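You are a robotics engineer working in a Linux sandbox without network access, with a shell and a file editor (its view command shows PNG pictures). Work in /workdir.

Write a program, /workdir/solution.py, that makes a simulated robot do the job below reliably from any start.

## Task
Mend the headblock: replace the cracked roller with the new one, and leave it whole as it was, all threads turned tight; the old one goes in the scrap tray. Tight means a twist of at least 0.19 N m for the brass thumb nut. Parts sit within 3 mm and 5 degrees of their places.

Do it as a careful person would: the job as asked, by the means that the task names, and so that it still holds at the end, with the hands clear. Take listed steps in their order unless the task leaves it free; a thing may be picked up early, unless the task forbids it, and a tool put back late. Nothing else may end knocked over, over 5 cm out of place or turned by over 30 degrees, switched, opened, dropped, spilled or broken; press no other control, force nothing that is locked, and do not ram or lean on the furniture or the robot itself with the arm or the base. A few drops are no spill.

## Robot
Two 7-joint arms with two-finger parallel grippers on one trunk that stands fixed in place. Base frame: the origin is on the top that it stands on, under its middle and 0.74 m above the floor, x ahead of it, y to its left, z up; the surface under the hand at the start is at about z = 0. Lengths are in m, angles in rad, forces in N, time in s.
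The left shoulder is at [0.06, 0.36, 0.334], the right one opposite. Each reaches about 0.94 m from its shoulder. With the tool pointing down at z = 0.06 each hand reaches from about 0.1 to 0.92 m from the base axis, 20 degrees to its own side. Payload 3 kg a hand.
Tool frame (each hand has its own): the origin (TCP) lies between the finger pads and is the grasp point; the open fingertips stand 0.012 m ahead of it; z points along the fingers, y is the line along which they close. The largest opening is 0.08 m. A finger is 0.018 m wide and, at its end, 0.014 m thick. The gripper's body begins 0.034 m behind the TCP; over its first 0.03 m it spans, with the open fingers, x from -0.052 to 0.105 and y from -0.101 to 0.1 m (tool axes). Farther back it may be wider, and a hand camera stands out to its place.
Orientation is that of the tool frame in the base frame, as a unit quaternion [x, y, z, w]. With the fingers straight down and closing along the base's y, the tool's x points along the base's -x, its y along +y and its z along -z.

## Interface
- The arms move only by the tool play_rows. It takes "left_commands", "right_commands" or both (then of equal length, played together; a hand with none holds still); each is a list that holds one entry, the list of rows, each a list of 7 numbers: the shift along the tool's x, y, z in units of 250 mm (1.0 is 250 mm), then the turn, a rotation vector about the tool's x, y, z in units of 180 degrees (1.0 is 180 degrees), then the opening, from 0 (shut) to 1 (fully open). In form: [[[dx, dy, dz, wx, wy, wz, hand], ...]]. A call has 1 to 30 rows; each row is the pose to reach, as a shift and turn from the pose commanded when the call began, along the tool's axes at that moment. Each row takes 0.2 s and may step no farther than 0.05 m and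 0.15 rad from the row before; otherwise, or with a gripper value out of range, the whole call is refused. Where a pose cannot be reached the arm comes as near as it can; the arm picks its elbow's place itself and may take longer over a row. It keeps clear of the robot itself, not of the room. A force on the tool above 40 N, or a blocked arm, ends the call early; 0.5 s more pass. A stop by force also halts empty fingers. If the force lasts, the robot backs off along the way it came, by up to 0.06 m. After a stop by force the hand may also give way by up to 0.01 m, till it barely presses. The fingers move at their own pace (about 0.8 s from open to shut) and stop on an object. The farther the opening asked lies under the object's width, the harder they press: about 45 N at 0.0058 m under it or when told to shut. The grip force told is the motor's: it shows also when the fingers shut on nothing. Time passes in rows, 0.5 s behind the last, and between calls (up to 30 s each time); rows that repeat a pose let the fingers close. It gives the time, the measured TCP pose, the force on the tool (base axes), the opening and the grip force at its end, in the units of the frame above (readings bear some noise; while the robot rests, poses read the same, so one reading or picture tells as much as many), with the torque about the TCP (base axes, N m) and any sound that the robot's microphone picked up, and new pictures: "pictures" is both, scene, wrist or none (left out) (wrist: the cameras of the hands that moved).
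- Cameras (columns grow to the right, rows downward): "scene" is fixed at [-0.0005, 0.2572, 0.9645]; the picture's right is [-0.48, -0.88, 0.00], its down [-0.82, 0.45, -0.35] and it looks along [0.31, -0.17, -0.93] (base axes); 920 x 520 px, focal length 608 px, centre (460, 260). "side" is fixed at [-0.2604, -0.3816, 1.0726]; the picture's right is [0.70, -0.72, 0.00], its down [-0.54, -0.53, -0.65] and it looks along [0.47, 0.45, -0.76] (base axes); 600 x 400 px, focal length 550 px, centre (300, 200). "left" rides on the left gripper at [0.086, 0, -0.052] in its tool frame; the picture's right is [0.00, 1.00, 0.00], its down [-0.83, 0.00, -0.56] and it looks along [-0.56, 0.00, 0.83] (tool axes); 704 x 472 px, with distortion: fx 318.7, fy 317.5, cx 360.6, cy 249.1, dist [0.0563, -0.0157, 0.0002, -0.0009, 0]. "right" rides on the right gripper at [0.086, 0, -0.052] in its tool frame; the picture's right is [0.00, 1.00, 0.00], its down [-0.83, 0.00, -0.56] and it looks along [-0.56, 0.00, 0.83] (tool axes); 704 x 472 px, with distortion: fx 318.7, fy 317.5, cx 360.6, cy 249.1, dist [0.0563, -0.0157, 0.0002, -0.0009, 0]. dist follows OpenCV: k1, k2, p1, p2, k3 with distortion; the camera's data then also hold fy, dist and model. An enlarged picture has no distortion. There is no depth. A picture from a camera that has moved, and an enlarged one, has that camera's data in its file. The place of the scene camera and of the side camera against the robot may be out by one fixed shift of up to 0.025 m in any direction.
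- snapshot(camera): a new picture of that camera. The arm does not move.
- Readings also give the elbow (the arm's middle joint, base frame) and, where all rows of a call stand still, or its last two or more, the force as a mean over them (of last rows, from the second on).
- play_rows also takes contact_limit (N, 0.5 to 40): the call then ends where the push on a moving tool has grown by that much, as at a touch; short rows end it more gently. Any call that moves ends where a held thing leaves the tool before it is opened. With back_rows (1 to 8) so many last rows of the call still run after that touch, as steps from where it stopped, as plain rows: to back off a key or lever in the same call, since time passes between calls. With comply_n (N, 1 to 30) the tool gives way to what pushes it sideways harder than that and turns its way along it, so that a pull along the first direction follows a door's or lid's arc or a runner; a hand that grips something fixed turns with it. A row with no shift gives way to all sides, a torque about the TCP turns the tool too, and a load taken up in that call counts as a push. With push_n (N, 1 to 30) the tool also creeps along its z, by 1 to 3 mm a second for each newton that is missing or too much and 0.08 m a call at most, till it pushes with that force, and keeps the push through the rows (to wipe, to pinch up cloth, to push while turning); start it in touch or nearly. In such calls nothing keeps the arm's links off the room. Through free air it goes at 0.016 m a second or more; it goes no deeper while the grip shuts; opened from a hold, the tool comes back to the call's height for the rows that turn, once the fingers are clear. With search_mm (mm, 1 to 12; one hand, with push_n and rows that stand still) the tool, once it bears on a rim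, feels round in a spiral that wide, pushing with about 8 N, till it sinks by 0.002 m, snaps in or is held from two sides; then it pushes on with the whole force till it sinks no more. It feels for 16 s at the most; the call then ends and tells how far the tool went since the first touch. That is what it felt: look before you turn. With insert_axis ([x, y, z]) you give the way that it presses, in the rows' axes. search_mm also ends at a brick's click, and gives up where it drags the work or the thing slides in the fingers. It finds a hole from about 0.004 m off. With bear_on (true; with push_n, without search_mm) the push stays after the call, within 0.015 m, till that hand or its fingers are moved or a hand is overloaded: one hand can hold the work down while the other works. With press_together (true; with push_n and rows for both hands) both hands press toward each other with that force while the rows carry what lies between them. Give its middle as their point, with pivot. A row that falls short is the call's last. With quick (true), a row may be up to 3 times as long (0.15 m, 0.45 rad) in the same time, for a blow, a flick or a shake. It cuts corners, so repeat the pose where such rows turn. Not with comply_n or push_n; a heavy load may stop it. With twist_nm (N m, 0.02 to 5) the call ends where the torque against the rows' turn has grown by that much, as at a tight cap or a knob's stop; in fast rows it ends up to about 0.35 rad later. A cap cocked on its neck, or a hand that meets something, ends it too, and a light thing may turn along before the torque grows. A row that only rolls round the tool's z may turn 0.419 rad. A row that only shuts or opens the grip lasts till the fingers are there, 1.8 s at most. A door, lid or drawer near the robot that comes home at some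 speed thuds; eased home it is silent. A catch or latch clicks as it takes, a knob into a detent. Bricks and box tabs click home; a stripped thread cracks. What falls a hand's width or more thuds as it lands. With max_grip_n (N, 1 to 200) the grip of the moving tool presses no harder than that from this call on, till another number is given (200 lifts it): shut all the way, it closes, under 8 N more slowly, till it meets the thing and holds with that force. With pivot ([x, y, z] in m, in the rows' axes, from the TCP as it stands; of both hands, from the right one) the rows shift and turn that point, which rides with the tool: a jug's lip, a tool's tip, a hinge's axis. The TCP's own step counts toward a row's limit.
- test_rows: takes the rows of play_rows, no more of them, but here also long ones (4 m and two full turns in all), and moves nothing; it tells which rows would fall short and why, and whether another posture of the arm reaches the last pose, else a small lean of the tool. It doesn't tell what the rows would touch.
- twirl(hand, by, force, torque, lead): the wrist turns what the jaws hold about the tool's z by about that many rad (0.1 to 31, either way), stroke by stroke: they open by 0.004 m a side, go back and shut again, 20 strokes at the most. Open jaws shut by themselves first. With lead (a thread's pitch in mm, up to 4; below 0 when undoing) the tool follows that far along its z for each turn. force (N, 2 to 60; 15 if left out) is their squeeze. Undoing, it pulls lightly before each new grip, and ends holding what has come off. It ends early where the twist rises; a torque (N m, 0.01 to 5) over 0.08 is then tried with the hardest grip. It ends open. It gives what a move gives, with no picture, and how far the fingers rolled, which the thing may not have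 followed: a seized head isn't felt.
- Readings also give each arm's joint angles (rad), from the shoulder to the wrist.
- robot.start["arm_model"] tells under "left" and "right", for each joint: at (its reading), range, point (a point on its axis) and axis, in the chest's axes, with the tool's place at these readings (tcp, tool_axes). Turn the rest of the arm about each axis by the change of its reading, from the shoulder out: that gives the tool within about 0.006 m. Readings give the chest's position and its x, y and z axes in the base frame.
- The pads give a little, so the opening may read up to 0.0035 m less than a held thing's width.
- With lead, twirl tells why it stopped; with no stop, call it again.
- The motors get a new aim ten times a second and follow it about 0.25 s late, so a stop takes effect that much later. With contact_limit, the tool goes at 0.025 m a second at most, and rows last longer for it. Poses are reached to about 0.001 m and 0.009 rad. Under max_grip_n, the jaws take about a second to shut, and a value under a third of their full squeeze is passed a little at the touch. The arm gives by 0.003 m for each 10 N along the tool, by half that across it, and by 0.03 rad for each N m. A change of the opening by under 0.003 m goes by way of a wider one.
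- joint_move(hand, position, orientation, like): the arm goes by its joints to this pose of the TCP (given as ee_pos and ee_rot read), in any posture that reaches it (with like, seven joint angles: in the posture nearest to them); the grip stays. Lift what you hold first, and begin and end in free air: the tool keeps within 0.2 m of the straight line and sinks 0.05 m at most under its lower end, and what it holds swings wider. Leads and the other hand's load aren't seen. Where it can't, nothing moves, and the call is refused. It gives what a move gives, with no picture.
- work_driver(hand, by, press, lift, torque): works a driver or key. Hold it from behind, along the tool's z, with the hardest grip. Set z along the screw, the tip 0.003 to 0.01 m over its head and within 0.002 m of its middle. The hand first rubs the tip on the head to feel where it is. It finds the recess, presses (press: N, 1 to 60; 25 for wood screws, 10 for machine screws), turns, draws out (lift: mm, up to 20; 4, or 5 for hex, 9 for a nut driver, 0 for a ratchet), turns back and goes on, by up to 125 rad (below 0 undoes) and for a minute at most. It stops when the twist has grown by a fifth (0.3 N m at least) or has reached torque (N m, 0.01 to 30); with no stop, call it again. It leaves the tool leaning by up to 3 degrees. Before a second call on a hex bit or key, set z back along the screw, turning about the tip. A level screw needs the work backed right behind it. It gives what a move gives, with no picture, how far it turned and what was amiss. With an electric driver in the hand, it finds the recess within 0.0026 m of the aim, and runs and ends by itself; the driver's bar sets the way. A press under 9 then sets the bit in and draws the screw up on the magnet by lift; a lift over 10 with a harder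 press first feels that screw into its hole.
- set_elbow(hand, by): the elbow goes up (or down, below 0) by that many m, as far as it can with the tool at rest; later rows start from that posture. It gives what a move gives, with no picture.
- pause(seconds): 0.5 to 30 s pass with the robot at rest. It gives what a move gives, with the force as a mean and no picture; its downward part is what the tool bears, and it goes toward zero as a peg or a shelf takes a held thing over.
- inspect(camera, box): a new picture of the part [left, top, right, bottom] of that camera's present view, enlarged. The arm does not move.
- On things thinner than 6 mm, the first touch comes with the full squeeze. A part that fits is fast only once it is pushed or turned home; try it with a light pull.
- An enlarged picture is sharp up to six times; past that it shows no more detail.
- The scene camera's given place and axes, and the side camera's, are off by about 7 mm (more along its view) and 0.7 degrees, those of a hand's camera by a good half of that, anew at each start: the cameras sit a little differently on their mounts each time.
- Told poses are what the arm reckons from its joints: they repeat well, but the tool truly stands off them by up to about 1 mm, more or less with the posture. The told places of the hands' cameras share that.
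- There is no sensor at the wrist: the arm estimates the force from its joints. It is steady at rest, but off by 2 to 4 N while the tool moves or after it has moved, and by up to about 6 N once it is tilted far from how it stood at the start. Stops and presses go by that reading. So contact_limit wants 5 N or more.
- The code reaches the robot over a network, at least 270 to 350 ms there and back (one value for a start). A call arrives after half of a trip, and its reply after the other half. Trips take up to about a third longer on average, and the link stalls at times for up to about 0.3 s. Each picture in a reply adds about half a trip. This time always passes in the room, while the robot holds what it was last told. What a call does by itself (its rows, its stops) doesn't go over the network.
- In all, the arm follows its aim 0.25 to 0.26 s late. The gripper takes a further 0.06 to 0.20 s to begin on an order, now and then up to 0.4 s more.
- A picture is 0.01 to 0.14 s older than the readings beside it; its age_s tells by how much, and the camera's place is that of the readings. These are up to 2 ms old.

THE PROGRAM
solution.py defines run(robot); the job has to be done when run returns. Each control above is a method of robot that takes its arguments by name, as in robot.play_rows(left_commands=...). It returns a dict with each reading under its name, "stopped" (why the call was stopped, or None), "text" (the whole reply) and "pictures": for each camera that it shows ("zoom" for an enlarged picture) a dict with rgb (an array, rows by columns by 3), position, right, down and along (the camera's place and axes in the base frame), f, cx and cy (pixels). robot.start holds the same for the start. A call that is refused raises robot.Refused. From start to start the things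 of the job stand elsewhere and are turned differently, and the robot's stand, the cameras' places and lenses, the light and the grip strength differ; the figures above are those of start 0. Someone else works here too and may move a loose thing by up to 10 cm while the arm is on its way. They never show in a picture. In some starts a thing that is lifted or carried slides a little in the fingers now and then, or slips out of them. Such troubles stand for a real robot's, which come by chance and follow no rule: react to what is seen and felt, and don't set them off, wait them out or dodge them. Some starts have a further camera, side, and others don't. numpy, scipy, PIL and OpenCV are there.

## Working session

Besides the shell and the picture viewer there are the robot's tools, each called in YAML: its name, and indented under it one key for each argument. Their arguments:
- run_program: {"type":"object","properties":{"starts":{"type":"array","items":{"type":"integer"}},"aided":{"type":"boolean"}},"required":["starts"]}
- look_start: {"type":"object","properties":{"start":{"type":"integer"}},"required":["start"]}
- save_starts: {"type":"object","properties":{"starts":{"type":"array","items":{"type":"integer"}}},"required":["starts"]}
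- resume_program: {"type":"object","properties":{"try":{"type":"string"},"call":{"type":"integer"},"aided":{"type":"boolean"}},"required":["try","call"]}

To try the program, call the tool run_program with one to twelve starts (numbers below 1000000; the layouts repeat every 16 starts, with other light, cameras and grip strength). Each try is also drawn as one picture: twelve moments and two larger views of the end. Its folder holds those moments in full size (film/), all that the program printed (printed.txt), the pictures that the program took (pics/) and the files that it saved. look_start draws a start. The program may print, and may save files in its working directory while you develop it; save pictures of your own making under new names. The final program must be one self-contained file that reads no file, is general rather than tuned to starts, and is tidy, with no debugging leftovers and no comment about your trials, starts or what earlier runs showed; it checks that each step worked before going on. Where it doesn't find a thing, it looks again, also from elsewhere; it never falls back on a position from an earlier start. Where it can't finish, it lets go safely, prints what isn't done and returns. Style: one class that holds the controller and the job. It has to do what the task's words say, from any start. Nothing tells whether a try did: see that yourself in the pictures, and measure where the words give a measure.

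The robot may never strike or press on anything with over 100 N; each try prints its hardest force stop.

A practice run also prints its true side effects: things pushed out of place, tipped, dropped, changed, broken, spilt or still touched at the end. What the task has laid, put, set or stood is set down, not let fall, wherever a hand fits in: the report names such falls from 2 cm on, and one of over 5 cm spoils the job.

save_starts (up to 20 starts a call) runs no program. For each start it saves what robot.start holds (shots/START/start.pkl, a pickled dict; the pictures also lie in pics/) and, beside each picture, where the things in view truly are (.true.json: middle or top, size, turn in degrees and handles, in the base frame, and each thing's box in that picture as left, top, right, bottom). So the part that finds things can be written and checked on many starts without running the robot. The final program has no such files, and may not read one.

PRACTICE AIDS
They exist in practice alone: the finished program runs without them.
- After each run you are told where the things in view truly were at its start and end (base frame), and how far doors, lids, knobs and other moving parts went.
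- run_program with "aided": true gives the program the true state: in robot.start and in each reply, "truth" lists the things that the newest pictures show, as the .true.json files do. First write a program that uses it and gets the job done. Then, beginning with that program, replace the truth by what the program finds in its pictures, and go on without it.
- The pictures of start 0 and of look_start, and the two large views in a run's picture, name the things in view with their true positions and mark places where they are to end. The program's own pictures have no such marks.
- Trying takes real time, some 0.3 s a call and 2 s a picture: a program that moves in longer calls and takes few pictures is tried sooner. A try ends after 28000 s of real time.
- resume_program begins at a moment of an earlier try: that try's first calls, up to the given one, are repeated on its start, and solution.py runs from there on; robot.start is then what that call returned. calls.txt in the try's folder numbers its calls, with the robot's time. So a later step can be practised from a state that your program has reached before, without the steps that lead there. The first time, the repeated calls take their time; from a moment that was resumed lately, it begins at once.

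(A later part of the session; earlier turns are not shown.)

View /workdir/runs/052_start244/film.png

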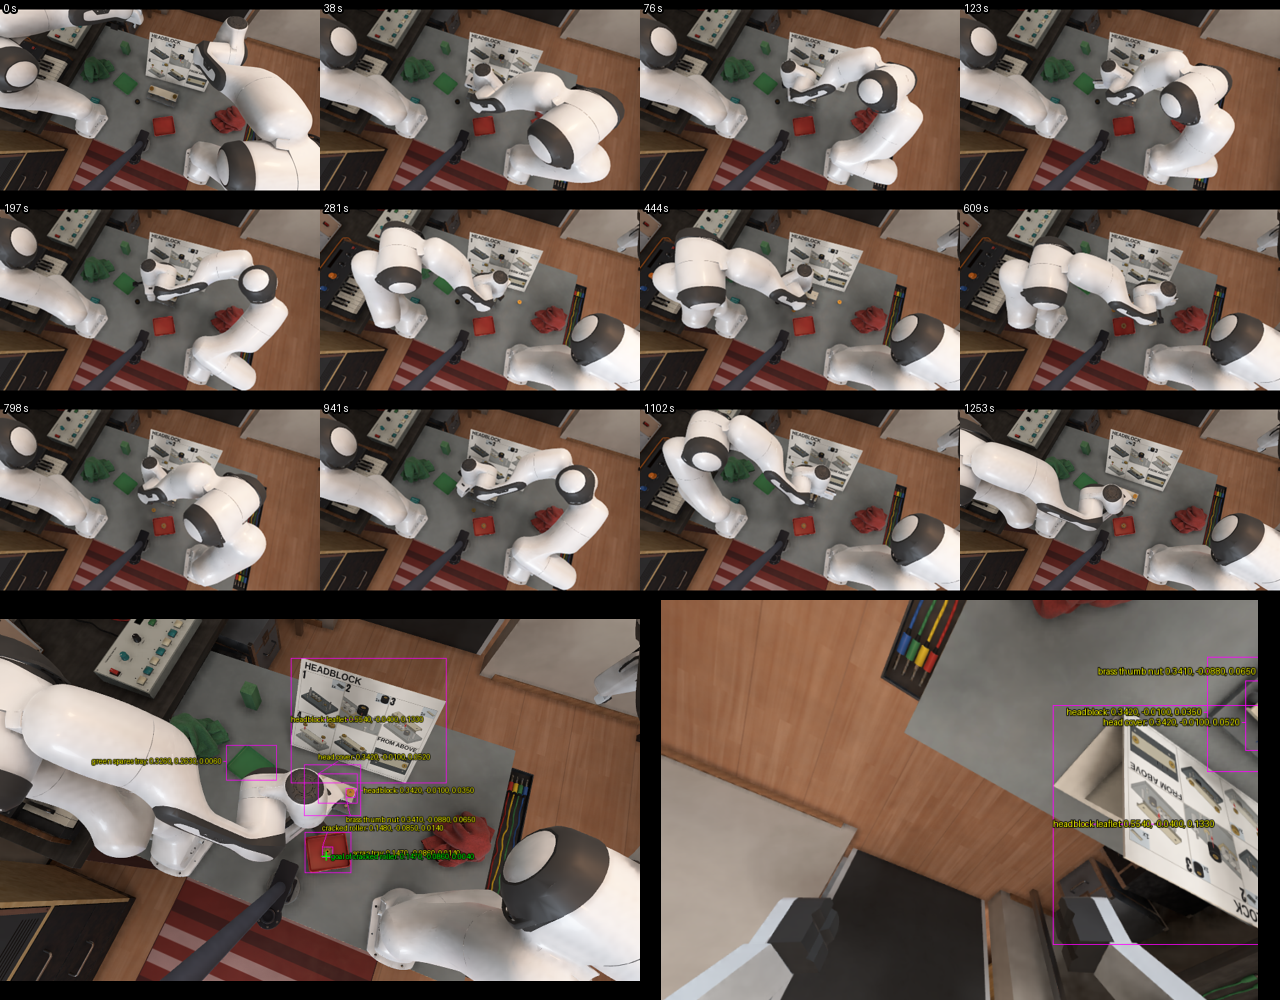

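```bash
cd /workdir && grep -v sight runs/052_start244/log.txt | cut -c1-200 | tail -n +151 | grep -v regrip | head -170
```

```text
553.8 fetch new roller q 0.92 [0.2366 0.1336 0.0098] [ 0.263  -0.0161  0.0106] 
558.1 lower gap 0.3 off [-0.4 -0.4] [0.2 0.9 1. ]
560.0 shut 38 0.0299 37.6 [-0.1  1.1  0.9]
562.0 plan 0 margin 0.053 room 0.004 [ 0.3261 -0.0446  0.0446] yaw -35 lean 0.00
565.3 look 55 [ 0.3264 -0.0442  0.0948]
565.3 grip new roller q 0.96 [ 0.7542  0.526  -0.1566  0.045   0.1256 -0.0016] w 0.0299 
565.3 block q 0.50 s 273 [ 0.3388 -0.008   0.0003] [0.3862 0.796  0.3353] turn 0.66 
569.7 stop stopped in row 6 (right hand): the force on the tool changed by as much as was asked; the commanded pose now lies on the row's line, as far along as the tool got [ 0.3277 -0.045   0.0683] [
569.7 lower gap 23.9 off [ 0.5 -0.2] [0.9 0.5 0.8]
569.7 look 56 [ 0.3277 -0.045   0.0683]
569.7 grip new roller q 0.93 [ 0.3682  0.2147 -0.3341  0.0133  0.0014 -0.0005] w 0.0299 
577.5 stop stopped in row 2 (right hand): it sank and bears again, or is held from two sides; the commanded pose is now the measured one [ 0.3279 -0.0458  0.0444] [ 0.3272 -0.0451  0.0683] [1.1 1.1 1.
577.5 look 57 [ 0.3279 -0.0458  0.0444]
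577.5 grip new roller q 0.84 [-0.1625  0.2318  0.1634  0.0075  0.1954 -0.0007] w 0.0299 
577.5 felt gap 0.2 [ 0.6679 -0.9769 -0.0103]
580.6 look 58 [ 0.3278 -0.0461  0.0844]
582.4 look 59 [ 0.3281 -0.0457  0.1646]
582.4 seated new roller q 0.91 [ 0.7047 -0.7571 -0.1332] tilt 0.1 
582.4 STEP put the cover on
587.1 look 60 [0.2796 0.0496 0.3606]
591.3 look 61 [ 0.3003 -0.1498  0.4199]
595.2 look 62 [0.3007 0.1199 0.3991]
602.8 HAND left
605.8 plan 0 margin 0.055 room 0.012 [ 0.3003 -0.2112  0.0135] yaw 30 lean 0.00
609.4 look 63 [ 0.3004 -0.2112  0.1331]
611.8 look 64 [ 0.301  -0.2107  0.0542]
611.8 fetch cover q 0.41 [ 0.3009 -0.2103  0.0051] [ 0.093   0.0543 -0.2855] 
611.8 plan 0 margin 0.055 room 0.012 [ 0.3009 -0.2104  0.0139] yaw 30 lean 0.00
614.0 look 65 [ 0.3006 -0.2101  0.1339]
614.0 plan 0 margin 0.046 room 0.012 [ 0.2941 -0.2388  0.0139] yaw 30 lean 0.00
616.3 look 66 [ 0.2938 -0.2392  0.1333]
616.3 plan 1 margin 0.070 room 0.002 [ 0.2541 -0.2617  0.0138] yaw -150 lean 0.00
623.0 look 67 [ 0.2545 -0.2622  0.1342]
625.1 look 68 [ 0.255  -0.2613  0.0536]
625.1 fetch cover q 0.96 [ 0.2543 -0.2613  0.0049] [-0.4625  0.0796 -0.4436] 
629.5 lower gap -0.2 off [-0.3 -0.3] [ 0.4 -0.3  0.9]
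631.5 shut 38 0.0496 37.8 [-0.7  0.4 -0.1]
633.5 plan 0 margin 0.068 room 0.075 [ 0.2388 -0.0097  0.12  ] yaw -89 lean 0.00
637.1 look 69 [ 0.2379 -0.0094  0.1196]
637.1 grip cover q 0.84 [-0.2303 -0.2752  0.1965  0.0041  0.0802  0.0249] w 0.0496 
637.1 block q 0.40 s 99 [ 0.3406 -0.01   -0.0001] [ 1.786  -1.9813 -0.0719] turn 0.12 
637.1 plan 0 margin 0.104 room 0.009 [ 0.3409 -0.0101  0.0612] yaw -89 lean -0.00
640.2 look 70 [ 0.3407 -0.0102  0.111 ]
640.2 grip cover q 0.66 [-0.6851  0.3727 -0.1968 -0.0076 -0.4643 -0.1439] w 0.0496 
640.2 block q 0.41 s 102 [ 0.3405 -0.01   -0.    ] [-0.0291  0.0037 -0.0409] turn 0.01 
644.9 stop stopped in row 6 (left hand): the force on the tool changed by as much as was asked; the commanded pose now lies on the row's line, as far along as the tool got [ 0.3412 -0.0101  0.0769] [ 
644.9 lower gap 15.9 off [ 0.8 -0.6] [-0.7 -0.1  2.2]
644.9 look 71 [ 0.3412 -0.0101  0.0769]
644.9 grip cover q 0.80 [-0.3688 -0.2105 -0.13    0.0042  0.1927  0.0778] w 0.0496 
649.9 stop stopped in row 2 (left hand): it sank and bears again, or is held from two sides; the commanded pose is now the measured one [ 0.339  -0.009   0.0608] [ 0.3405 -0.0094  0.0769] [-1.5 -1.4  
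649.9 look 72 [ 0.339  -0.009   0.0608]
649.9 grip cover q 0.82 [-0.1622 -0.1546  0.2038  0.0104 -1.5141  0.0665] w 0.0496 
649.9 felt gap -0.3 [-1.4416  0.5332 -0.2142]
652.9 look 73 [ 0.3391 -0.0088  0.1006]
654.7 look 74 [ 0.3388 -0.0092  0.1811]
654.7 seated cover q 0.93 [-1.4351  0.7527 -0.0863] tilt 1.1 
654.7 STEP do up the first nut
660.9 look 75 [ 0.2803 -0.0504  0.3597]
665.3 look 76 [0.3002 0.1496 0.4205]
668.6 look 77 [ 0.3    -0.1205  0.3992]
668.6 plan 3 margin 0.132 room 0.018 [ 0.3798 -0.25    0.0152] yaw 1 lean 0.00
674.5 look 78 [ 0.3799 -0.2498  0.1348]
676.6 look 79 [ 0.38   -0.2513  0.055 ]
676.6 fetch nut q 0.92 [ 0.38   -0.2513  0.007 ] [-0.2121 -0.3961  0.0102] 
680.9 lower gap 0.1 off [ 0.2 -0.5] [-1.   0.2  0.3]
682.9 shut 38 0.0258 37.9 [-1.   1.1  1.2]
685.0 plan 4 margin 0.064 room 0.008 [0.3395 0.068  0.0785] yaw 1 lean 0.00
688.7 look 80 [0.3393 0.069  0.1286]
688.7 grip nut q 0.47 [-0.0063  0.004  -5.7286  0.0202 29.6228 -0.0538] w 0.0258 
688.7 block q 0.87 s 324 [ 0.339  -0.0096 -0.0002] [-1.5037  0.4318 -0.2061] turn -0.24 
688.7 stud q 0.65 [0.3377 0.0681 0.    ] [-0.4621 -0.3296]
695.3 stop stopped in row 3 (left hand): the force on the tool changed by as much as was asked; the commanded pose now lies on the row's line, as far along as the tool got [0.3379 0.0673 0.0862] [0.33
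695.3 lower gap 13.6 off [ 1.  -0.8] [-1.7 -0.4 -1. ]
695.3 look 81 [0.3379 0.0673 0.0862]
695.3 grip nut q 0.53 [ -0.4799  -0.509    6.3219  -0.0012 -37.4877  -0.0013] w 0.0258 
703.5 stop stopped in row 2 (left hand): it sank and bears again, or is held from two sides; the commanded pose is now the measured one [0.3361 0.0674 0.0796] [0.3374 0.0679 0.0862] [-0.5 -1.6  0.6]
703.5 look 82 [0.3361 0.0674 0.0796]
703.5 grip nut q 0.90 [ 1.424  -0.2289 -1.4995  0.0007  5.9024  0.0004] w 0.0258 
703.5 felt gap 2.4 [-0.7975 -0.6692  7.0259]
709.8 stop None [0.3354 0.067  0.2005] [0.3361 0.0674 0.4   ] [-0.3 -0.8 -0.4]
714.6 HAND right
718.3 plan 15 margin 0.068 room 0.040 [0.3382 0.0684 0.0783] yaw -112 lean 0.00
725.2 look 83 [0.3381 0.0685 0.1983]
725.2 block q 0.72 s 235 [ 0.3425 -0.0091 -0.    ] [ 3.4612  0.4914 -0.0329] turn -1.48 
727.5 look 84 [0.344  0.0682 0.1186]
727.5 fetch nut q 0.33 [0.3437 0.0656 0.0696] [ 0.0045 -3.3413 -1.2106] 
727.5 plan 15 margin 0.067 room 0.035 [0.3437 0.0689 0.0783] yaw -113 lean 0.00
730.2 look 85 [0.3438 0.0695 0.1977]
730.2 block q 0.63 s 203 [ 0.3424 -0.0088  0.0001] [-0.0879  0.3259  0.0548] turn 0.05 
732.3 look 86 [0.3437 0.0696 0.1181]
732.3 fetch nut q 0.31 [0.3439 0.0659 0.0701] [ 0.3575 -3.334  -0.709 ] 
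732.3 plan 15 margin 0.067 room 0.035 [0.3435 0.0692 0.0783] yaw -113 lean 0.00
735.1 look 87 [0.3431 0.0687 0.1988]
735.1 block q 0.68 s 219 [ 0.3424 -0.0089  0.0002] [-0.0357 -0.1236  0.1659] turn -0.04 
737.3 look 88 [0.3434 0.069  0.1179]
737.3 fetch nut q 0.29 [0.3438 0.0657 0.0696] [ 0.2583 -3.4532 -1.1907] 
737.3 plan 15 margin 0.067 room 0.035 [0.3436 0.0691 0.0783] yaw -113 lean 0.00
740.1 look 89 [0.3437 0.0693 0.1986]
740.1 block q 0.67 s 216 [ 0.3424 -0.0093  0.0001] [-0.027  -0.3714  0.1441] turn -0.02 
742.4 look 90 [0.3431 0.0685 0.1175]
742.4 fetch nut q 0.28 [0.3438 0.0655 0.07  ] [ 0.233  -3.2669 -0.7723] 
742.4 plan 15 margin 0.067 room 0.035 [0.3435 0.0687 0.0783] yaw -113 lean 0.00
745.2 look 91 [0.3439 0.0688 0.1989]
745.2 block q 0.63 s 203 [ 0.3427 -0.0113 -0.0001] [ 0.3046 -2.0355 -0.0806] turn 0.01 
747.5 look 92 [0.3439 0.0669 0.118 ]
747.5 fetch nut q 0.27 [0.3442 0.0662 0.0709] [ 0.3277 -0.5083  0.115 ] 
747.5 TROUBLE the nut does not lie as it seemed to
749.3 STEP do up the first nut
759.8 look 93 [0.2804 0.0503 0.3603]
764.2 look 94 [ 0.3004 -0.1498  0.4197]
767.4 look 95 [0.2992 0.1206 0.3999]
767.4 block q 0.74 s 347 [ 0.3428 -0.0097  0.    ] [0.1187 1.6387 0.0082] turn 0.03 
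767.4 plan 0 margin 0.137 room 0.070 [0.3438 0.0667 0.16  ] yaw 90 lean 0.00
772.4 look 96 [0.3441 0.0667 0.1605]
772.4 plan 0 margin 0.137 room 0.070 [0.3438 0.0667 0.16  ] yaw 170 lean 0.00
776.2 look 97 [0.344  0.0666 0.1592]
776.2 plan 0 margin 0.137 room 0.070 [0.3438 0.0667 0.16  ] yaw 10 lean 0.00
782.0 look 98 [0.344  0.0668 0.1593]
782.0 fallen nut [0.343  0.0641 0.0728] tilt 38 
782.0 plan 1 margin 0.136 room -0.005 [0.343  0.0641 0.0773] yaw 76 lean 0.00
792.1 look 99 [0.3431 0.0645 0.1979]
792.1 plan 3 margin 0.135 room 0.017 [0.343  0.0641 0.0986] yaw 81 lean 0.00
798.4 stop stopped in row 15 (right hand): the force on the tool changed by as much as was asked; the commanded pose now lies on the row's line, as far along as the tool got [0.3429 0.0647 0.0985] [0.
798.4 lower gap -0.1 off [-0.1  0.6] [0.4 0.4 1.2]
802.8 stop None [0.3335 0.0291 0.092 ] [0.3336 0.0294 0.0985] [0.6 0.4 2.1]
804.7 plan 0 margin 0.124 room 0.007 [0.3383 0.0467 0.0773] yaw 84 lean 0.00
806.4 look 100 [0.3383 0.0472 0.1979]
808.5 look 101 [0.3381 0.0478 0.118 ]
808.5 fetch nut q 0.35 [0.3383 0.0472 0.0705] [-0.0653  0.4932 -2.3157] 
808.5 plan 0 margin 0.124 room 0.007 [0.3383 0.0467 0.0773] yaw 84 lean 0.00
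810.8 look 102 [0.3378 0.0461 0.1971]
814.8 look 103 [0.3387 0.0466 0.1107]
814.8 fetch nut q 0.94 [0.3384 0.0453 0.0654] [-0.2438 -0.82    2.1983] 
819.0 lower gap 0.4 off [ 0.2 -0.1] [ 0.  -0.9  1.7]
821.0 shut 38 0.0244 37.7 [ 0.1 -0.9  1.7]
825.6 look 104 [0.3376 0.0445 0.45  ]
825.6 grip nut q 0.89 [ 0.1671 -0.1604 -0.0149 -0.0098 -0.2888  0.0005] w 0.0244 
839.3 shut 38 0.0244 38.3 [-3.4  1.5  0.4]
839.3 handover left 0.0244 [-3.4  1.5  0.4]
846.8 HAND left
850.0 look 105 [0.3596 0.05   0.3997]
850.0 grip nut q 0.97 [-0.7139 -0.6494 -1.2627 -0.0071  0.222   0.0001] w 0.0244 
850.0 plan 88 margin 0.027 room 0.023 [0.2195 0.0906 0.0176] yaw -30 lean -0.00
854.5 look 106 [0.2187 0.0899 0.0537]
854.5 grip nut q 1.00 [ 0.4634  0.4465  0.3153  0.0052  0.0473 -0.0002] w 0.0244 
858.8 stop stopped in row 9 (left hand): the force on the tool changed by as much as was asked; the commanded pose now lies on the row's line, as far along as the tool got [0.2194 0.0905 0.0142] [0.21
858.8 lower gap 0.3 off [-0.2  0.5] [-0.1  1.3  1.5]
861.5 plan 3 margin 0.021 room 0.153 [0.2198 0.0905 0.2   ] yaw -30 lean 0.00
864.0 look 107 [0.2197 0.0905 0.2002]
864.0 plan 4 margin 0.026 room 0.151 [0.1941 0.0598 0.2   ] yaw 50 lean 0.00
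867.8 look 108 [0.1941 0.0597 0.1995]
867.8 plan 3 margin 0.021 room 0.136 [0.2198 0.0905 0.2   ] yaw -110 lean 0.00
873.7 look 109 [0.22   0.0903 0.2002]
873.7 fallen nut [0.2204 0.0893 0.0067] tilt 5 
884.4 HAND right
887.4 plan 2 margin 0.052 room 0.015 [0.2204 0.0893 0.0142] yaw -1 lean 0.00
890.6 look 110 [0.2205 0.0898 0.1342]
892.4 look 111 [0.2209 0.0904 0.0546]
892.4 fetch nut q 0.90 [0.2209 0.0907 0.0067] [ 0.0233  0.1119 -0.3331] 
896.7 lower gap 0.1 off [0.2 0.1] [-0.7  0.2  1.5]
898.6 shut 38 0.0258 38.8 [-0.7  0.2  1.5]
900.8 plan 4 margin 0.138 room 0.008 [0.344  0.0683 0.0783] yaw -1 lean 0.00
902.9 look 112 [0.3444 0.0681 0.1286]
902.9 grip nut q 0.91 [ 0.0247  0.6849 -0.2791  0.0042 -0.2308  0.0003] w 0.0258 
902.9 block q 0.83 s 279 [ 0.3428 -0.009  -0.    ] [ 0.0745  0.6435 -0.0066] turn 0.08 
902.9 stud q 0.55 [0.3433 0.0686 0.0001] [-0.5667 -0.3621]
907.2 stop stopped in row 10 (right hand): the force on the tool changed by as much as was asked; the commanded pose now lies on the row's line, as far along as the tool got [0.3433 0.0678 0.0782] [0.
907.2 lower gap 0.2 off [-0.1 -0.1] [0.3 0.4 0.1]
908.5 plan 15 margin 0.067 room 0.048 [0.3439 0.069  0.0783] yaw -113 lean 0.00
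918.1 look 113 [0.344  0.0691 0.1982]
```

```bash
cd /workdir && wc -l dev/*.py | head -40; sed -n 1,420p dev/d_job.py
```

```text
   201 dev/a_geom.py
   492 dev/b_vision.py
    69 dev/base.py
     6 dev/build.py
   274 dev/c_motion.py
   850 dev/d_job.py
    23 dev/e1.py
     9 dev/e10.py
    14 dev/e11.py
    23 dev/e12.py
    34 dev/e13.py
    22 dev/e2.py
    32 dev/e3.py
    28 dev/e4.py
    20 dev/e5.py
    33 dev/e6.py
    28 dev/e7.py
    15 dev/e8.py
    44 dev/e9.py
    17 dev/e_dev.py
     9 dev/ed.py
     4 dev/f_run.py
    15 dev/jumps.py
    31 dev/k1.py
    50 dev/kin.py
    71 dev/lib.py
    12 dev/mont.py
     9 dev/moved.py
    20 dev/off.py
     8 dev/pk2png.py
     6 dev/surveys.py
     8 dev/truth.py
    11 dev/undef.py
    17 dev/x1.py
     4 dev/x2.py
    49 dev/xb.py
  2558 total
    # ------------------------------------------------------------ what stands where

    def seat_of(self, part):
        bearing = bearing_of(self.block)
        if part is self.cover:
            bearing = self.cover_bearing + wrapped(bearing - self.cover_bearing, np.pi)
        return placed(carried(self.block, part.seat + part.proud * UP), spun(bearing))

    def pose_of(self, part):
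        return self.seat_of(part) if part.seated else part.pose

    def tray_at(self, point):
        trays = ((SCRAP_TRAY, self.scrap_tray), (SPARES_TRAY, self.spares_tray))
        return next((pose for shape, pose in trays if pose and over(point, shape, pose)), None)

    def floor_at(self, point):
        return TRAY_FLOOR if self.tray_at(point) else 0.0

    def stands_well(self, part):
        """Whether a loose part stands upright on the table or in a tray."""
        bottom = part.pose.at[2] - part.shape.half[2]
        return tilt_of(part.pose) < 0.12 and abs(bottom - self.floor_at(part.pose.at)) < 0.0035

    def things(self):
        """The shapes and poses of the things that are known to stand on the table."""
        things = [(BLOCK, self.block), (LEAFLET, self.leaflet), (SCRAP_TRAY, self.scrap_tray), (SPARES_TRAY, self.spares_tray)]
        things += [(part.shape, self.pose_of(part)) for part in self.parts if self.block and part is not self.held]
        return [(shape, pose) for shape, pose in things if pose]

    def known_tops(self, *without):
        skipped = [self.pose_of(part).at for part in without if self.pose_of(part)]
        return np.vstack([self.bumps] + [carried(pose, shape.tops) for shape, pose in self.things()
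                                         if not any(np.array_equal(pose.at, at) for at in skipped)])

    def tops(self, *without):
        """Points on the tops of all that the hand has to miss: the known things, and what was not seen to be empty."""
        levels = np.cumprod(~self.empty, axis=2).sum(2)
        others = (ROOM[:, :, 0] + 0.015 * levels[..., None] * UP)[levels > 0]
        for shape, pose in self.things():
            others = others[~over(others, shape, pose, 0.02)]
        return np.vstack([others, self.known_tops(*without)])

    # ------------------------------------------------------------ looking

    def look(self):
        """A view from the working hand. It also brings up to date how a held part sits in the fingers."""
        view = view_of(self.call('snapshot', camera=self.hand)['pictures'][self.hand], self.mounts[self.hand])
        self.shot = getattr(self, 'shot', 0) + 1; self.note('look', self.shot, self.measured().at)  # dev
        self.record()  # dev
        tool = self.measured()
        for side in (-1, 1):
            hide(view, carried(tool, finger_corners(self.reading('gripper_width'), side)))
        self.check_hold()
        if self.held:
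            found = in_fingers(view, self.held.shape, tool, self.grip)
            self.note('grip', self.held.name, 'q %.2f' % found.quality, np.kron(np.eye(2), tool.axes.T) @ gap_between(joined(tool, self.grip), found) * [1e3, 1e3, 1e3, 57, 57, 57], 'w', self.reading('gripper_width'), self.true(self.held, found))  # dev
            if found.quality > 0.45 and self.hand in self.calibrated:
                self.grip = within(tool, found)
            hide(view, carried(joined(tool, self.grip), corners_of(self.held.shape)))
        self.empty |= seen_empty(view, self.leaflet)
        return view

    def look_down_on(self, point, height, yaw=None, ahead=0.0):
        """A view of the point from about that height, with the camera looking toward yaw if one is given."""
        yaws = np.radians(np.arange(0, 360, 30)) if yaw is None else yaw + np.radians([0, -15, 15, -30, 30])
        wanted = yaw_of(self.aim.axes) if yaw is None else yaw
        choices = [(turn, lift, back) for turn in yaws for lift in (0, 0.04, 0.09) for back in (0, 0.04, 0.08)]
        poses = [[placed(at_height(point, height + lift) + (ahead - back) * heading(turn), pointing_down(turn))]
                 for turn, lift, back in choices]
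        costs = [0.005 * abs(wrapped(turn - wanted)) + 0.1 * (lift + back) for turn, lift, back in choices]
        tops = self.tops()
        self.go(self.plans(poses, costs, tops, FULL_OPENING), tops)
        return self.look()

    def look_around(self, point):
        """Views of the point from two or more sides."""
        views, first = [], yaw_of(self.aim.axes)
        self.openings[self.hand] = FULL_OPENING
        for turn in np.radians([0, 80, -80, 180]):
            if len(views) < 3:
                with suppress(NoWay):
                    views.append(self.look_down_on(point, 0.16, first + turn))
        return views

    def believable(self, found, shape, least):
        """The good sightings, leaving out what is only printed on the leaflet."""
        self.note('sight', [name for name, value in globals().items() if value is shape], *['| %s c%.2f q%.2f t%.0f' % (pose.at, pose.colour, pose.quality, np.degrees(tilt_of(pose))) for pose in found])  # dev
        return [pose for pose in found if pose.merit > least
                and (shape is LEAFLET or not self.leaflet or not over(pose.at, LEAFLET, self.leaflet))]

    def sight(self, views, shape, middle, reach, yaws, least):
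        return self.believable(sightings(views, shape, middle, reach, yaws), shape, least)

    def survey(self, stations=STATIONS):
        """Looks over the whole table from high up."""
        self.openings[self.hand] = FULL_OPENING
        self.shift(at_height(self.aim.at, max(self.aim.at[2], 0.2 if self.leaflet else 0.38)))
        tops, self.views = self.tops(), []
        for point, yaw, lean in stations:
            pose = placed(np.multiply(point, (1, self.arm.side, 1)), pointing_down(*np.radians([self.arm.side * yaw, lean])))
            plans = self.plans([[pose]], [0], tops, FULL_OPENING)
            if plans and self.travel(plans[0], tops):
                self.views.append(self.look())
        if not self.views:
            raise Trouble('the camera gets no view of the table')
        self.map_table()
        self.empty = np.any([seen_empty(view, self.leaflet) for view in self.views], axis=0)

    def map_table(self):
        half_turn = np.radians(np.arange(0, 180, 8))
        for name, shape, yaws, colour in (('leaflet', LEAFLET, np.radians(np.arange(-160, -19, 4)), 0.7),
                                          ('scrap_tray', SCRAP_TRAY, half_turn, 0.65), ('spares_tray', SPARES_TRAY, half_turn, 0.65)):
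            found = [pose for pose in self.sight(self.views, shape, TABLE, TABLE_REACH, yaws, 0.15) if pose.colour > colour]
            if found:
                slid = [joined(found[0], placed((along, 0, 0), np.eye(3))) for along in np.linspace(-0.03, 0.03, 7)]
                poses = [refined(self.views, shape, pose, 0.008, turn=0.03) for pose in slid if shape is LEAFLET]
                setattr(self, name, max(found[:1] + poses, key=lambda pose: pose.quality))

    def block_shape(self):
        if not self.cover.seated:
            return BLOCK
        return closed_block([nut.seat + nut.proud * UP if nut.seated else None for nut in self.nuts])

    def find_block(self, views, reach=0.14):
        """Looks for the headblock around its last place, and either way round if it is open; tells whether it showed."""
        shape, ways = self.block_shape(), [0.0] if self.cover.seated else [0.0, np.pi]
        views = self.apart_from_others(None, views)
        found = max((refined(views, shape, placed(self.block.at, spun(way) @ self.block.axes), 0.003, turn=0.02) for way in ways),
                    key=lambda pose: pose.support)
        if found.quality < 0.8:
            yaws = np.add.outer(ways, bearing_of(self.block) + np.radians(np.arange(-48, 49, 4))).ravel()
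            for pose in self.sight(views, shape, self.block.at, reach, yaws, 0.12):
                if pose.colour > 0.55 and pose.support > 1.1 * found.support:
                    found = pose
        self.note('block', 'q %.2f s %.0f' % (found.quality, found.support), found.at, (found.at - self.block.at) * 1e3, 'turn %.2f' % np.degrees(wrapped(bearing_of(found) - bearing_of(self.block))), self.true(SimpleNamespace(name='headblock'), found))  # dev
        if found.quality < 0.35:
            return False
        if found.axes[:, 0] @ self.block.axes[:, 0] < 0:
            self.nuts.reverse()
            self.nuts[0].seat, self.nuts[1].seat = self.nuts[1].seat, self.nuts[0].seat
        self.block = placed(at_height(found.at, 0), found.axes)
        return True

    def apart_from_others(self, part, views):
        """The views without the other round parts, which could be taken for the part (None: for the headblock)."""
        others = [other for other in self.parts if other.shape.rounds and other is not part and other is not self.held]
        others = [other for other in others if (part and (other.shape is NUT or not self.cover.seated) if other.seated
                                                else other.pose and not other.lost)]
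        return [without(view, [carried(self.pose_of(other), corners_of(other.shape)) for other in others]) for view in views]

    def place_at(self, part, pose):
        """Notes where a part lies; of its two like ends, each stays the one that it was."""
        turn = wrapped(bearing_of(pose) - bearing_of(part.pose)) if part.pose else 0.0
        part.pose = placed(pose.at, pose.axes @ spun(np.pi * (abs(turn) > np.pi / 2)))

    def find_upright(self, part, views, middle, reach):
        """Looks for a part that stands on the table or in a tray; tells whether it showed."""
        shape = part.shape
        views, middle = self.apart_from_others(part, views), at_height(middle, shape.half[2] + TRAY_FLOOR / 2)
        found = self.believable(sightings(views, shape, middle, reach, shape.yaws, TRAY_FLOOR / 2), shape, 0.3)
        if not found:
            return False
        best = min((pose for pose in found if pose.merit > 0.7 * found[0].merit), key=lambda pose: apart(pose.at, middle))
        best = placed(at_height(best.at, self.floor_at(best.at) + shape.half[2]), best.axes)
        self.place_at(part, refined(views, shape, best, 0.003, turn=0.02 * (shape is COVER)))
        return True

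    def find_fallen(self, part, views, middle, reach):
        """Looks for a part that may lie anyhow; tells whether it showed."""
        views, last = self.apart_from_others(part, views), part.pose.at if part.pose else middle
        found = self.believable(tumbled(views, part.shape, middle, reach, self.known_tops(part)), part.shape, 0.4)
        if found:
            best = max(found, key=lambda pose: pose.merit - 0.4 * apart(pose.at, last))
            self.place_at(part, right_side_up(views, part.shape, best))
        return bool(found)

    def measure(self, part, views, span):
        """The part's pose, fitted afresh near its last one."""
        level = part.seated or self.stands_well(part)
        rise = 0.006 if part.seated and part.shape is NUT else 0.001 if level else 0.002
        return refined(views, part.shape, self.pose_of(part), span, rise, 0.015 * (part is self.cover), 0 if level else 0.03)

    def find(self, part, views):
        """Looks for a part around its last place; tells whether it showed."""
        if part.seated:
            return self.find_block(views)
        if self.stands_well(part) and self.find_upright(part, views, part.pose.at, 0.14):
            return True
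        return self.measure(part, views, 0.003).quality > 0.45 or self.find_fallen(part, views, part.pose.at, 0.04)

    def search(self, part):
        """Looks for a part all over the table, from more places if need be."""
        for stations in (STATIONS, MORE_STATIONS):
            self.survey(stations)
            block_shows = self.find_block(self.views, 0.25)
            if block_shows if part.seated else self.find_upright(part, self.views, TABLE, TABLE_REACH):
                return
            if not part.seated and self.find_fallen(part, self.views, TABLE, TABLE_REACH):
                return
        raise Trouble(f'the {part.name} is not to be seen')

    def calibrate_camera(self):
        """Finds how the camera sits on the hand by looking at the headblock from all sides."""
        shape, views, guesses = self.block_shape(), [], []
        self.mounts[self.hand][:] = 0
        front = wrapped(bearing_of(self.block) + np.pi / 2, np.pi)
        for turn, height, ahead in CALIBRATION_STATIONS:
            with suppress(NoWay):
                view = self.look_down_on(self.block.at, height, front + self.arm.side * np.radians(turn), ahead)
                view, = self.apart_from_others(None, [view])
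                yaws = bearing_of(self.block) + np.radians(np.arange(-32, 33, 4))
                found = [pose for rise in (0, -0.012, 0.012)
                         for pose in sightings([view], shape, self.block.at + rise * UP, 0.13, yaws, 0.006)]
                for pose in sorted(self.believable(found, shape, 0.3), key=lambda pose: -pose.support)[:1]:
                    self.block = placed(at_height(pose.at, 0), pose.axes)
                    views.append(view)
                    guesses.append(pose)
        if len(views) < 4:
            raise NoWay('the camera gets too few views of the headblock')
        block = calibrate(views, shape, guesses)
        qualities = [fit([view], shape, block, np.zeros(6), rounds=1).quality for view in views]
        self.note('MOUNT', np.degrees(self.mounts[self.hand][:3]), self.mounts[self.hand][3:] * 1e3, np.array(qualities), np.array([guess.quality for guess in guesses]), block.at)  # dev
        if any(quality < 0.75 * guess.quality for quality, guess in zip(qualities, guesses)):
            self.mounts[self.hand][:] = 0
            raise Trouble('the views of the headblock disagree')
        self.block = block
        self.calibrated.add(self.hand)

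    def prepare(self):
        """Parks the left arm and finds the headblock and the things around it."""
        self.hand = 'left'
        self.park()
        self.hand = 'right'
        for stations in (STATIONS, MORE_STATIONS):
            self.survey(stations)
            found = self.sight(self.views, self.block_shape(), TABLE, TABLE_REACH, np.radians(np.arange(0, 180, 6)), 0.1)
            self.block = next((pose for pose in found if pose.colour > 0.6), self.block)
            if self.block and self.leaflet:
                break
        if not self.block:
            raise Trouble('the headblock is not to be seen')
        self.calibrate_camera()
        self.cover_bearing = bearing_of(self.block)
        self.map_table()
        if not self.find_upright(self.new_roller, self.views, TABLE, TABLE_REACH):
            self.search(self.new_roller)

    # ------------------------------------------------------------ taking and putting down

    def lower(self, goal, beyond=0.0, step=0.005):
        """Goes down to the goal, or a little beyond, till it touches; tells how far above the goal it ended."""
        near = placed(at_height(goal.at, min(goal.at[2] + 0.004, self.aim.at[2] - 0.0005)), goal.axes)
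        self.play(glide(self.aim, near, step) + glide(near, raised(goal, -beyond), 0.0015), touching=True, contact_limit=6)
        gap = self.measured().at[2] - goal.at[2]
        self.note('lower', 'gap %.1f' % (gap * 1e3), 'off', ((self.measured().at - goal.at)[:2] * 1e3).round(1), self.reading('wrist_force'))  # dev
        return gap

    def grasp_pose(self, part, pose, yaw, lean=0.0):
        """Where the tool holds the part well, with the fingertips and the camera short of what the part lies on."""
        above = part.shape.half[2] if abs(pose.axes[2, 2]) > 0.88 else 0.004
        least = FINGERTIP + 0.002 + 0.005 * abs(lean) - min(depth_of(part.shape, pose.axes), pose.at[2] + 0.0005)
        tool = placed(pose.at + max(above + 0.0005, least) * UP, pointing_down(yaw, lean))
        return backed(tool, max(0.003 - carried(tool, CAMERA_CORNER)[2], 0) / np.cos(lean))

    def yaws_for(self, part, pose, on_seat):
        """The yaws of the hand at which its fingers fit around the part; the top of a tipped one is to face the camera."""
        if part is self.cover:
            return bearing_of(pose) + np.array([0, np.pi])
        if part.shape is not NUT and on_seat:
            return bearing_of(self.block) + np.radians([55, 62, 70, 235, 242, 250])
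        tilt, away = tilt_of(pose), np.arctan2(-pose.axes[1, 2], -pose.axes[0, 2])
        if 0.2 < tilt < np.pi - 0.2:
            either_way = not 0.4 < tilt < np.pi - 0.4 or part.shape is not NUT and tilt > 1.3
            return away + np.radians([0, -8, 8] + [180, 172, 188] * int(either_way))
        return bearing_of(not on_seat and self.tray_at(pose.at) or self.block) + np.radians(np.arange(0, 360, 22.5))

    def approach(self, poses, part, height, strokes=0):
        """Travels to that height over one of the poses. With strokes (1: undoing, -1: doing up) the hand
        is given the widest swing that there is room for. Returns the pose and that swing."""
        tops = self.tops(*([] if part is self.held else [part]))
        opening = 2 * part.shape.half[1] + 0.012
        opening = opening if self.held else min(opening, self.openings[self.hand])
        if strokes:
            tops = tops[~over(tops, BLOCK, self.block)]
        if part.seated or part is self.held:
            tops = tops[apart(tops, self.seat_of(part).at) > 0.008]
        ranked = []
        for eighths in (6, 5, 4, 3, 2, 1) if strokes else (0,):
            turns = strokes * np.arange(1, 2 * eighths + 1) * np.pi / 8
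            sequences = [[raised(pose, height), raised(pose, 0.03), pose] + [placed(pose.at, spun(turn) @ pose.axes) for turn in turns]
                         for pose in poses]
            costs = [0.001 * abs(wrapped(yaw_of(pose.axes) - yaw_of(self.aim.axes))) + 0.08 * abs(lean_of(pose.axes))
                     + 0.002 * (6 - eighths) for pose in poses]
            plans = self.plans(sequences, costs, tops, opening)
            for plan in plans:
                plan.swing = eighths * np.pi / 4
            ranked = sorted(ranked + plans[:2 if strokes else 6], key=lambda plan: -plan.score)
            if eighths < 2 or len(ranked) > 3 and min(ranked[0].margin, ranked[0].room) > 0.012:
                with suppress(NoWay):
                    plan = self.go(ranked, self.tops())
                    return plan.poses[2], plan.swing
                ranked = []
        raise NoWay(f'the arm finds no way to the {part.name}')

    def draw_out(self, part):
        """Presses the shut fingers on a part that they can't get around, and draws it to where there is more room."""
        def room(way):
            return sum(things.query((outline + share * way)[:, :2])[0].min() for share in (0.3, 0.6, 1))

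        pose, tops, depth = part.pose, self.tops(part), depth_of(part.shape, part.pose.axes)
        things, outline = cKDTree(tops[tops[:, 2] > pose.at[2] - depth + 0.004, :2]), carried(pose, part.shape.tops)
        way = max((0.036 * heading(angle) for angle in np.radians(np.arange(0, 360, 15))), key=room)
        self.bumps, self.openings[self.hand] = self.bumps[:0], 0.0
        press, _ = self.approach([placed(pose.at + (depth + FINGERTIP) * UP, pointing_down(yaw, lean)) for lean in LEANS
                                  for yaw in bearing_of(pose) + np.radians(np.arange(0, 360, 30))], part, 0.03)
        self.lower(press, 2 * depth, 0.003)
        self.play([self.aim] * 6 + glide(self.aim, placed(self.aim.at + way, self.aim.axes), 0.003), touching=True, push_n=8)
        self.aims[self.hand] = self.measured()
        self.shift(self.aim.at + 0.04 * UP, step=0.01)
        part.pose = placed(pose.at + way / 2, pose.axes)

    def approach_to_grasp(self, part, strokes):
        """Travels high over the part with the jaws as wide as there is room for.
        Returns the pose to grasp it in, the hand's swing there and whether the fingers fit around it."""
        pose, tops = self.pose_of(part), self.known_tops(part)
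        grasps = [self.grasp_pose(part, pose, yaw, lean) for lean in (LEANS[:1] if part.seated else LEANS)
                  for yaw in self.yaws_for(part, pose, part.seated)]
        grasps = [grasp for grasp in grasps if apart(grasp.at, pose.at) < 0.004]
        if part.seated:
            self.openings[self.hand] = 2 * part.shape.half[1] + (0.011 if part is self.old_roller else 0.016)
            return *self.approach(grasps, part, 0.12, strokes), True
        for slack in (0.016, 0.009):
            opening = self.openings[self.hand] = 2 * part.shape.half[1] + slack
            if fitting := [grasp for grasp in grasps if hand_margin(grasp, opening - 0.003, tops) > -0.001]:
                with suppress(NoWay):
                    return *self.approach(fitting, part, 0.12), True
        return *self.approach(grasps, part, 0.12), False

    def close_in(self, part, strokes):
        """Brings the open hand just over the part, wherever it is now.
        Returns the part's pose, the pose to grasp it in and the hand's swing there."""
        for _ in range(5):
            planned = self.pose_of(part)
            grasp, swing, roomy = self.approach_to_grasp(part, strokes)
            views = [self.look()]
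            if not self.find(part, views):
                self.search(part)
                continue
            pose, lean = self.pose_of(part), lean_of(grasp.axes)
            turn = wrapped(bearing_of(pose) - bearing_of(planned)) * (part.seated or part is self.cover)
            if apart(pose.at, planned.at) > 0.012 or abs(turn) > 0.15:
                continue
            if not roomy and not self.tray_at(pose.at):
                self.draw_out(part)
                continue
            yaw = yaw_of(grasp.axes) + turn
            hover = raised(self.grasp_pose(part, pose, yaw, lean), 0.04)
            self.shift(hover.at, hover.axes)
            views.append(self.look())
            found = self.measure(part, views, 0.002)
            self.note('fetch', part.name, 'q %.2f' % found.quality, found.at, (found.at - pose.at) * 1e3, self.true(part, found))  # dev
            if not part.seated and self.stands_well(part) and is_upturned(right_side_up(views, part.shape, found)):
                break
            if fit(views[1:], part.shape, found, np.zeros(6), rounds=1).quality > 0.35 and found.quality > 0.45:
                yaw += wrapped(bearing_of(found) - yaw, np.pi) * (part is self.cover)
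                return found, self.grasp_pose(part, found, yaw, lean), swing
        part.pose, part.seated, part.lost = self.pose_of(part), False, True
        raise Trouble(f'the {part.name} does not lie as it seemed to')

    def fetch(self, part, strokes=0):
        """Finds the part and shuts the fingers on it. Returns the swing that the hand has there."""
        found, grasp, swing = self.close_in(part, strokes)
        self.shift(grasp.at + 0.033 * UP, grasp.axes)
        if self.lower(grasp) > 0.0018 and self.lower(grasp) > 0.0018:
            tips = [(0, side * (self.reading('gripper_width') / 2 + 0.007), FINGERTIP) for side in (-1, 1)]
            self.bumps = np.vstack([self.bumps, carried(self.measured(), tips)])
            raise Trouble(f'the fingers meet something beside the {part.name}')
        self.shut_jaws(HARD_GRIP if strokes > 0 else FIRM_GRIP)
        if not self.holds(part):
            raise Trouble(f'the fingers missed the {part.name}')
        yaw = yaw_of(grasp.axes)
        tipped = np.arctan2(found.axes[:, 2] @ heading(yaw), found.axes[2, 2])
        other_end = part is self.cover and abs(wrapped(bearing_of(found) - yaw)) > np.pi / 2
        part.pose = placed(found.at, spun(yaw) @ turned([0, tipped, 0]) @ spun(np.pi * other_end))
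        self.held, self.grip = part, within(placed(self.measured().at, grasp.axes), part.pose)
        self.bumps = self.bumps[:0]
        self.grip.at[1] = 0.0
        return swing

    def lift(self):
        """Takes the held part up, slowly and feeling, as it may be on a pin."""
        part, start = self.held, self.aim.at
        was_seated, part.seated = part.seated, False
        if not any(self.shift(start + 0.028 * UP, step=0.005, touching=True, contact_limit=9) for _ in range(2)):
            self.lower(placed(start, self.aim.axes))
            self.release()
            part.seated = was_seated
            raise Trouble(f'the {part.name} sticks')

    def tool_for(self, pose):
        """The pose of the tool that brings the held part to the given one."""
        axes = pose.axes @ self.grip.axes.T
        return placed(pose.at - axes @ self.grip.at, axes)

    def resting(self, point, yaw, lean):
        """The pose of the tool at which the held part touches down on the point, as upright as the hand can lean it."""
        shape, top = self.held.shape, self.grip.axes[:, 2]
        righting = wrapped(np.arctan2(top[0], -top[2]) - 0.35, np.pi) + 0.35
        axes = pointing_down(yaw, np.clip(righting + lean, -0.3, 0.75)) @ self.grip.axes
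        tool = self.tool_for(placed(point + depth_of(shape, axes) * UP, axes))
        tips = carried(tool, [(x, 0, FINGERTIP) for x in (-0.009, 0.009)])
        return raised(tool, max(point[2] + 0.0005 - tips[:, 2].min(), 0))

    def release(self, by=0.012):
        part, self.held = self.held, None
        pose = joined(self.measured(), self.grip)
        part.pose, part.lost = placed(pose.at, spun(bearing_of(pose))), tilt_of(pose) > 0.5
        self.open_jaws(2 * part.shape.half[1] + by)

    def free_places(self, shape):
```

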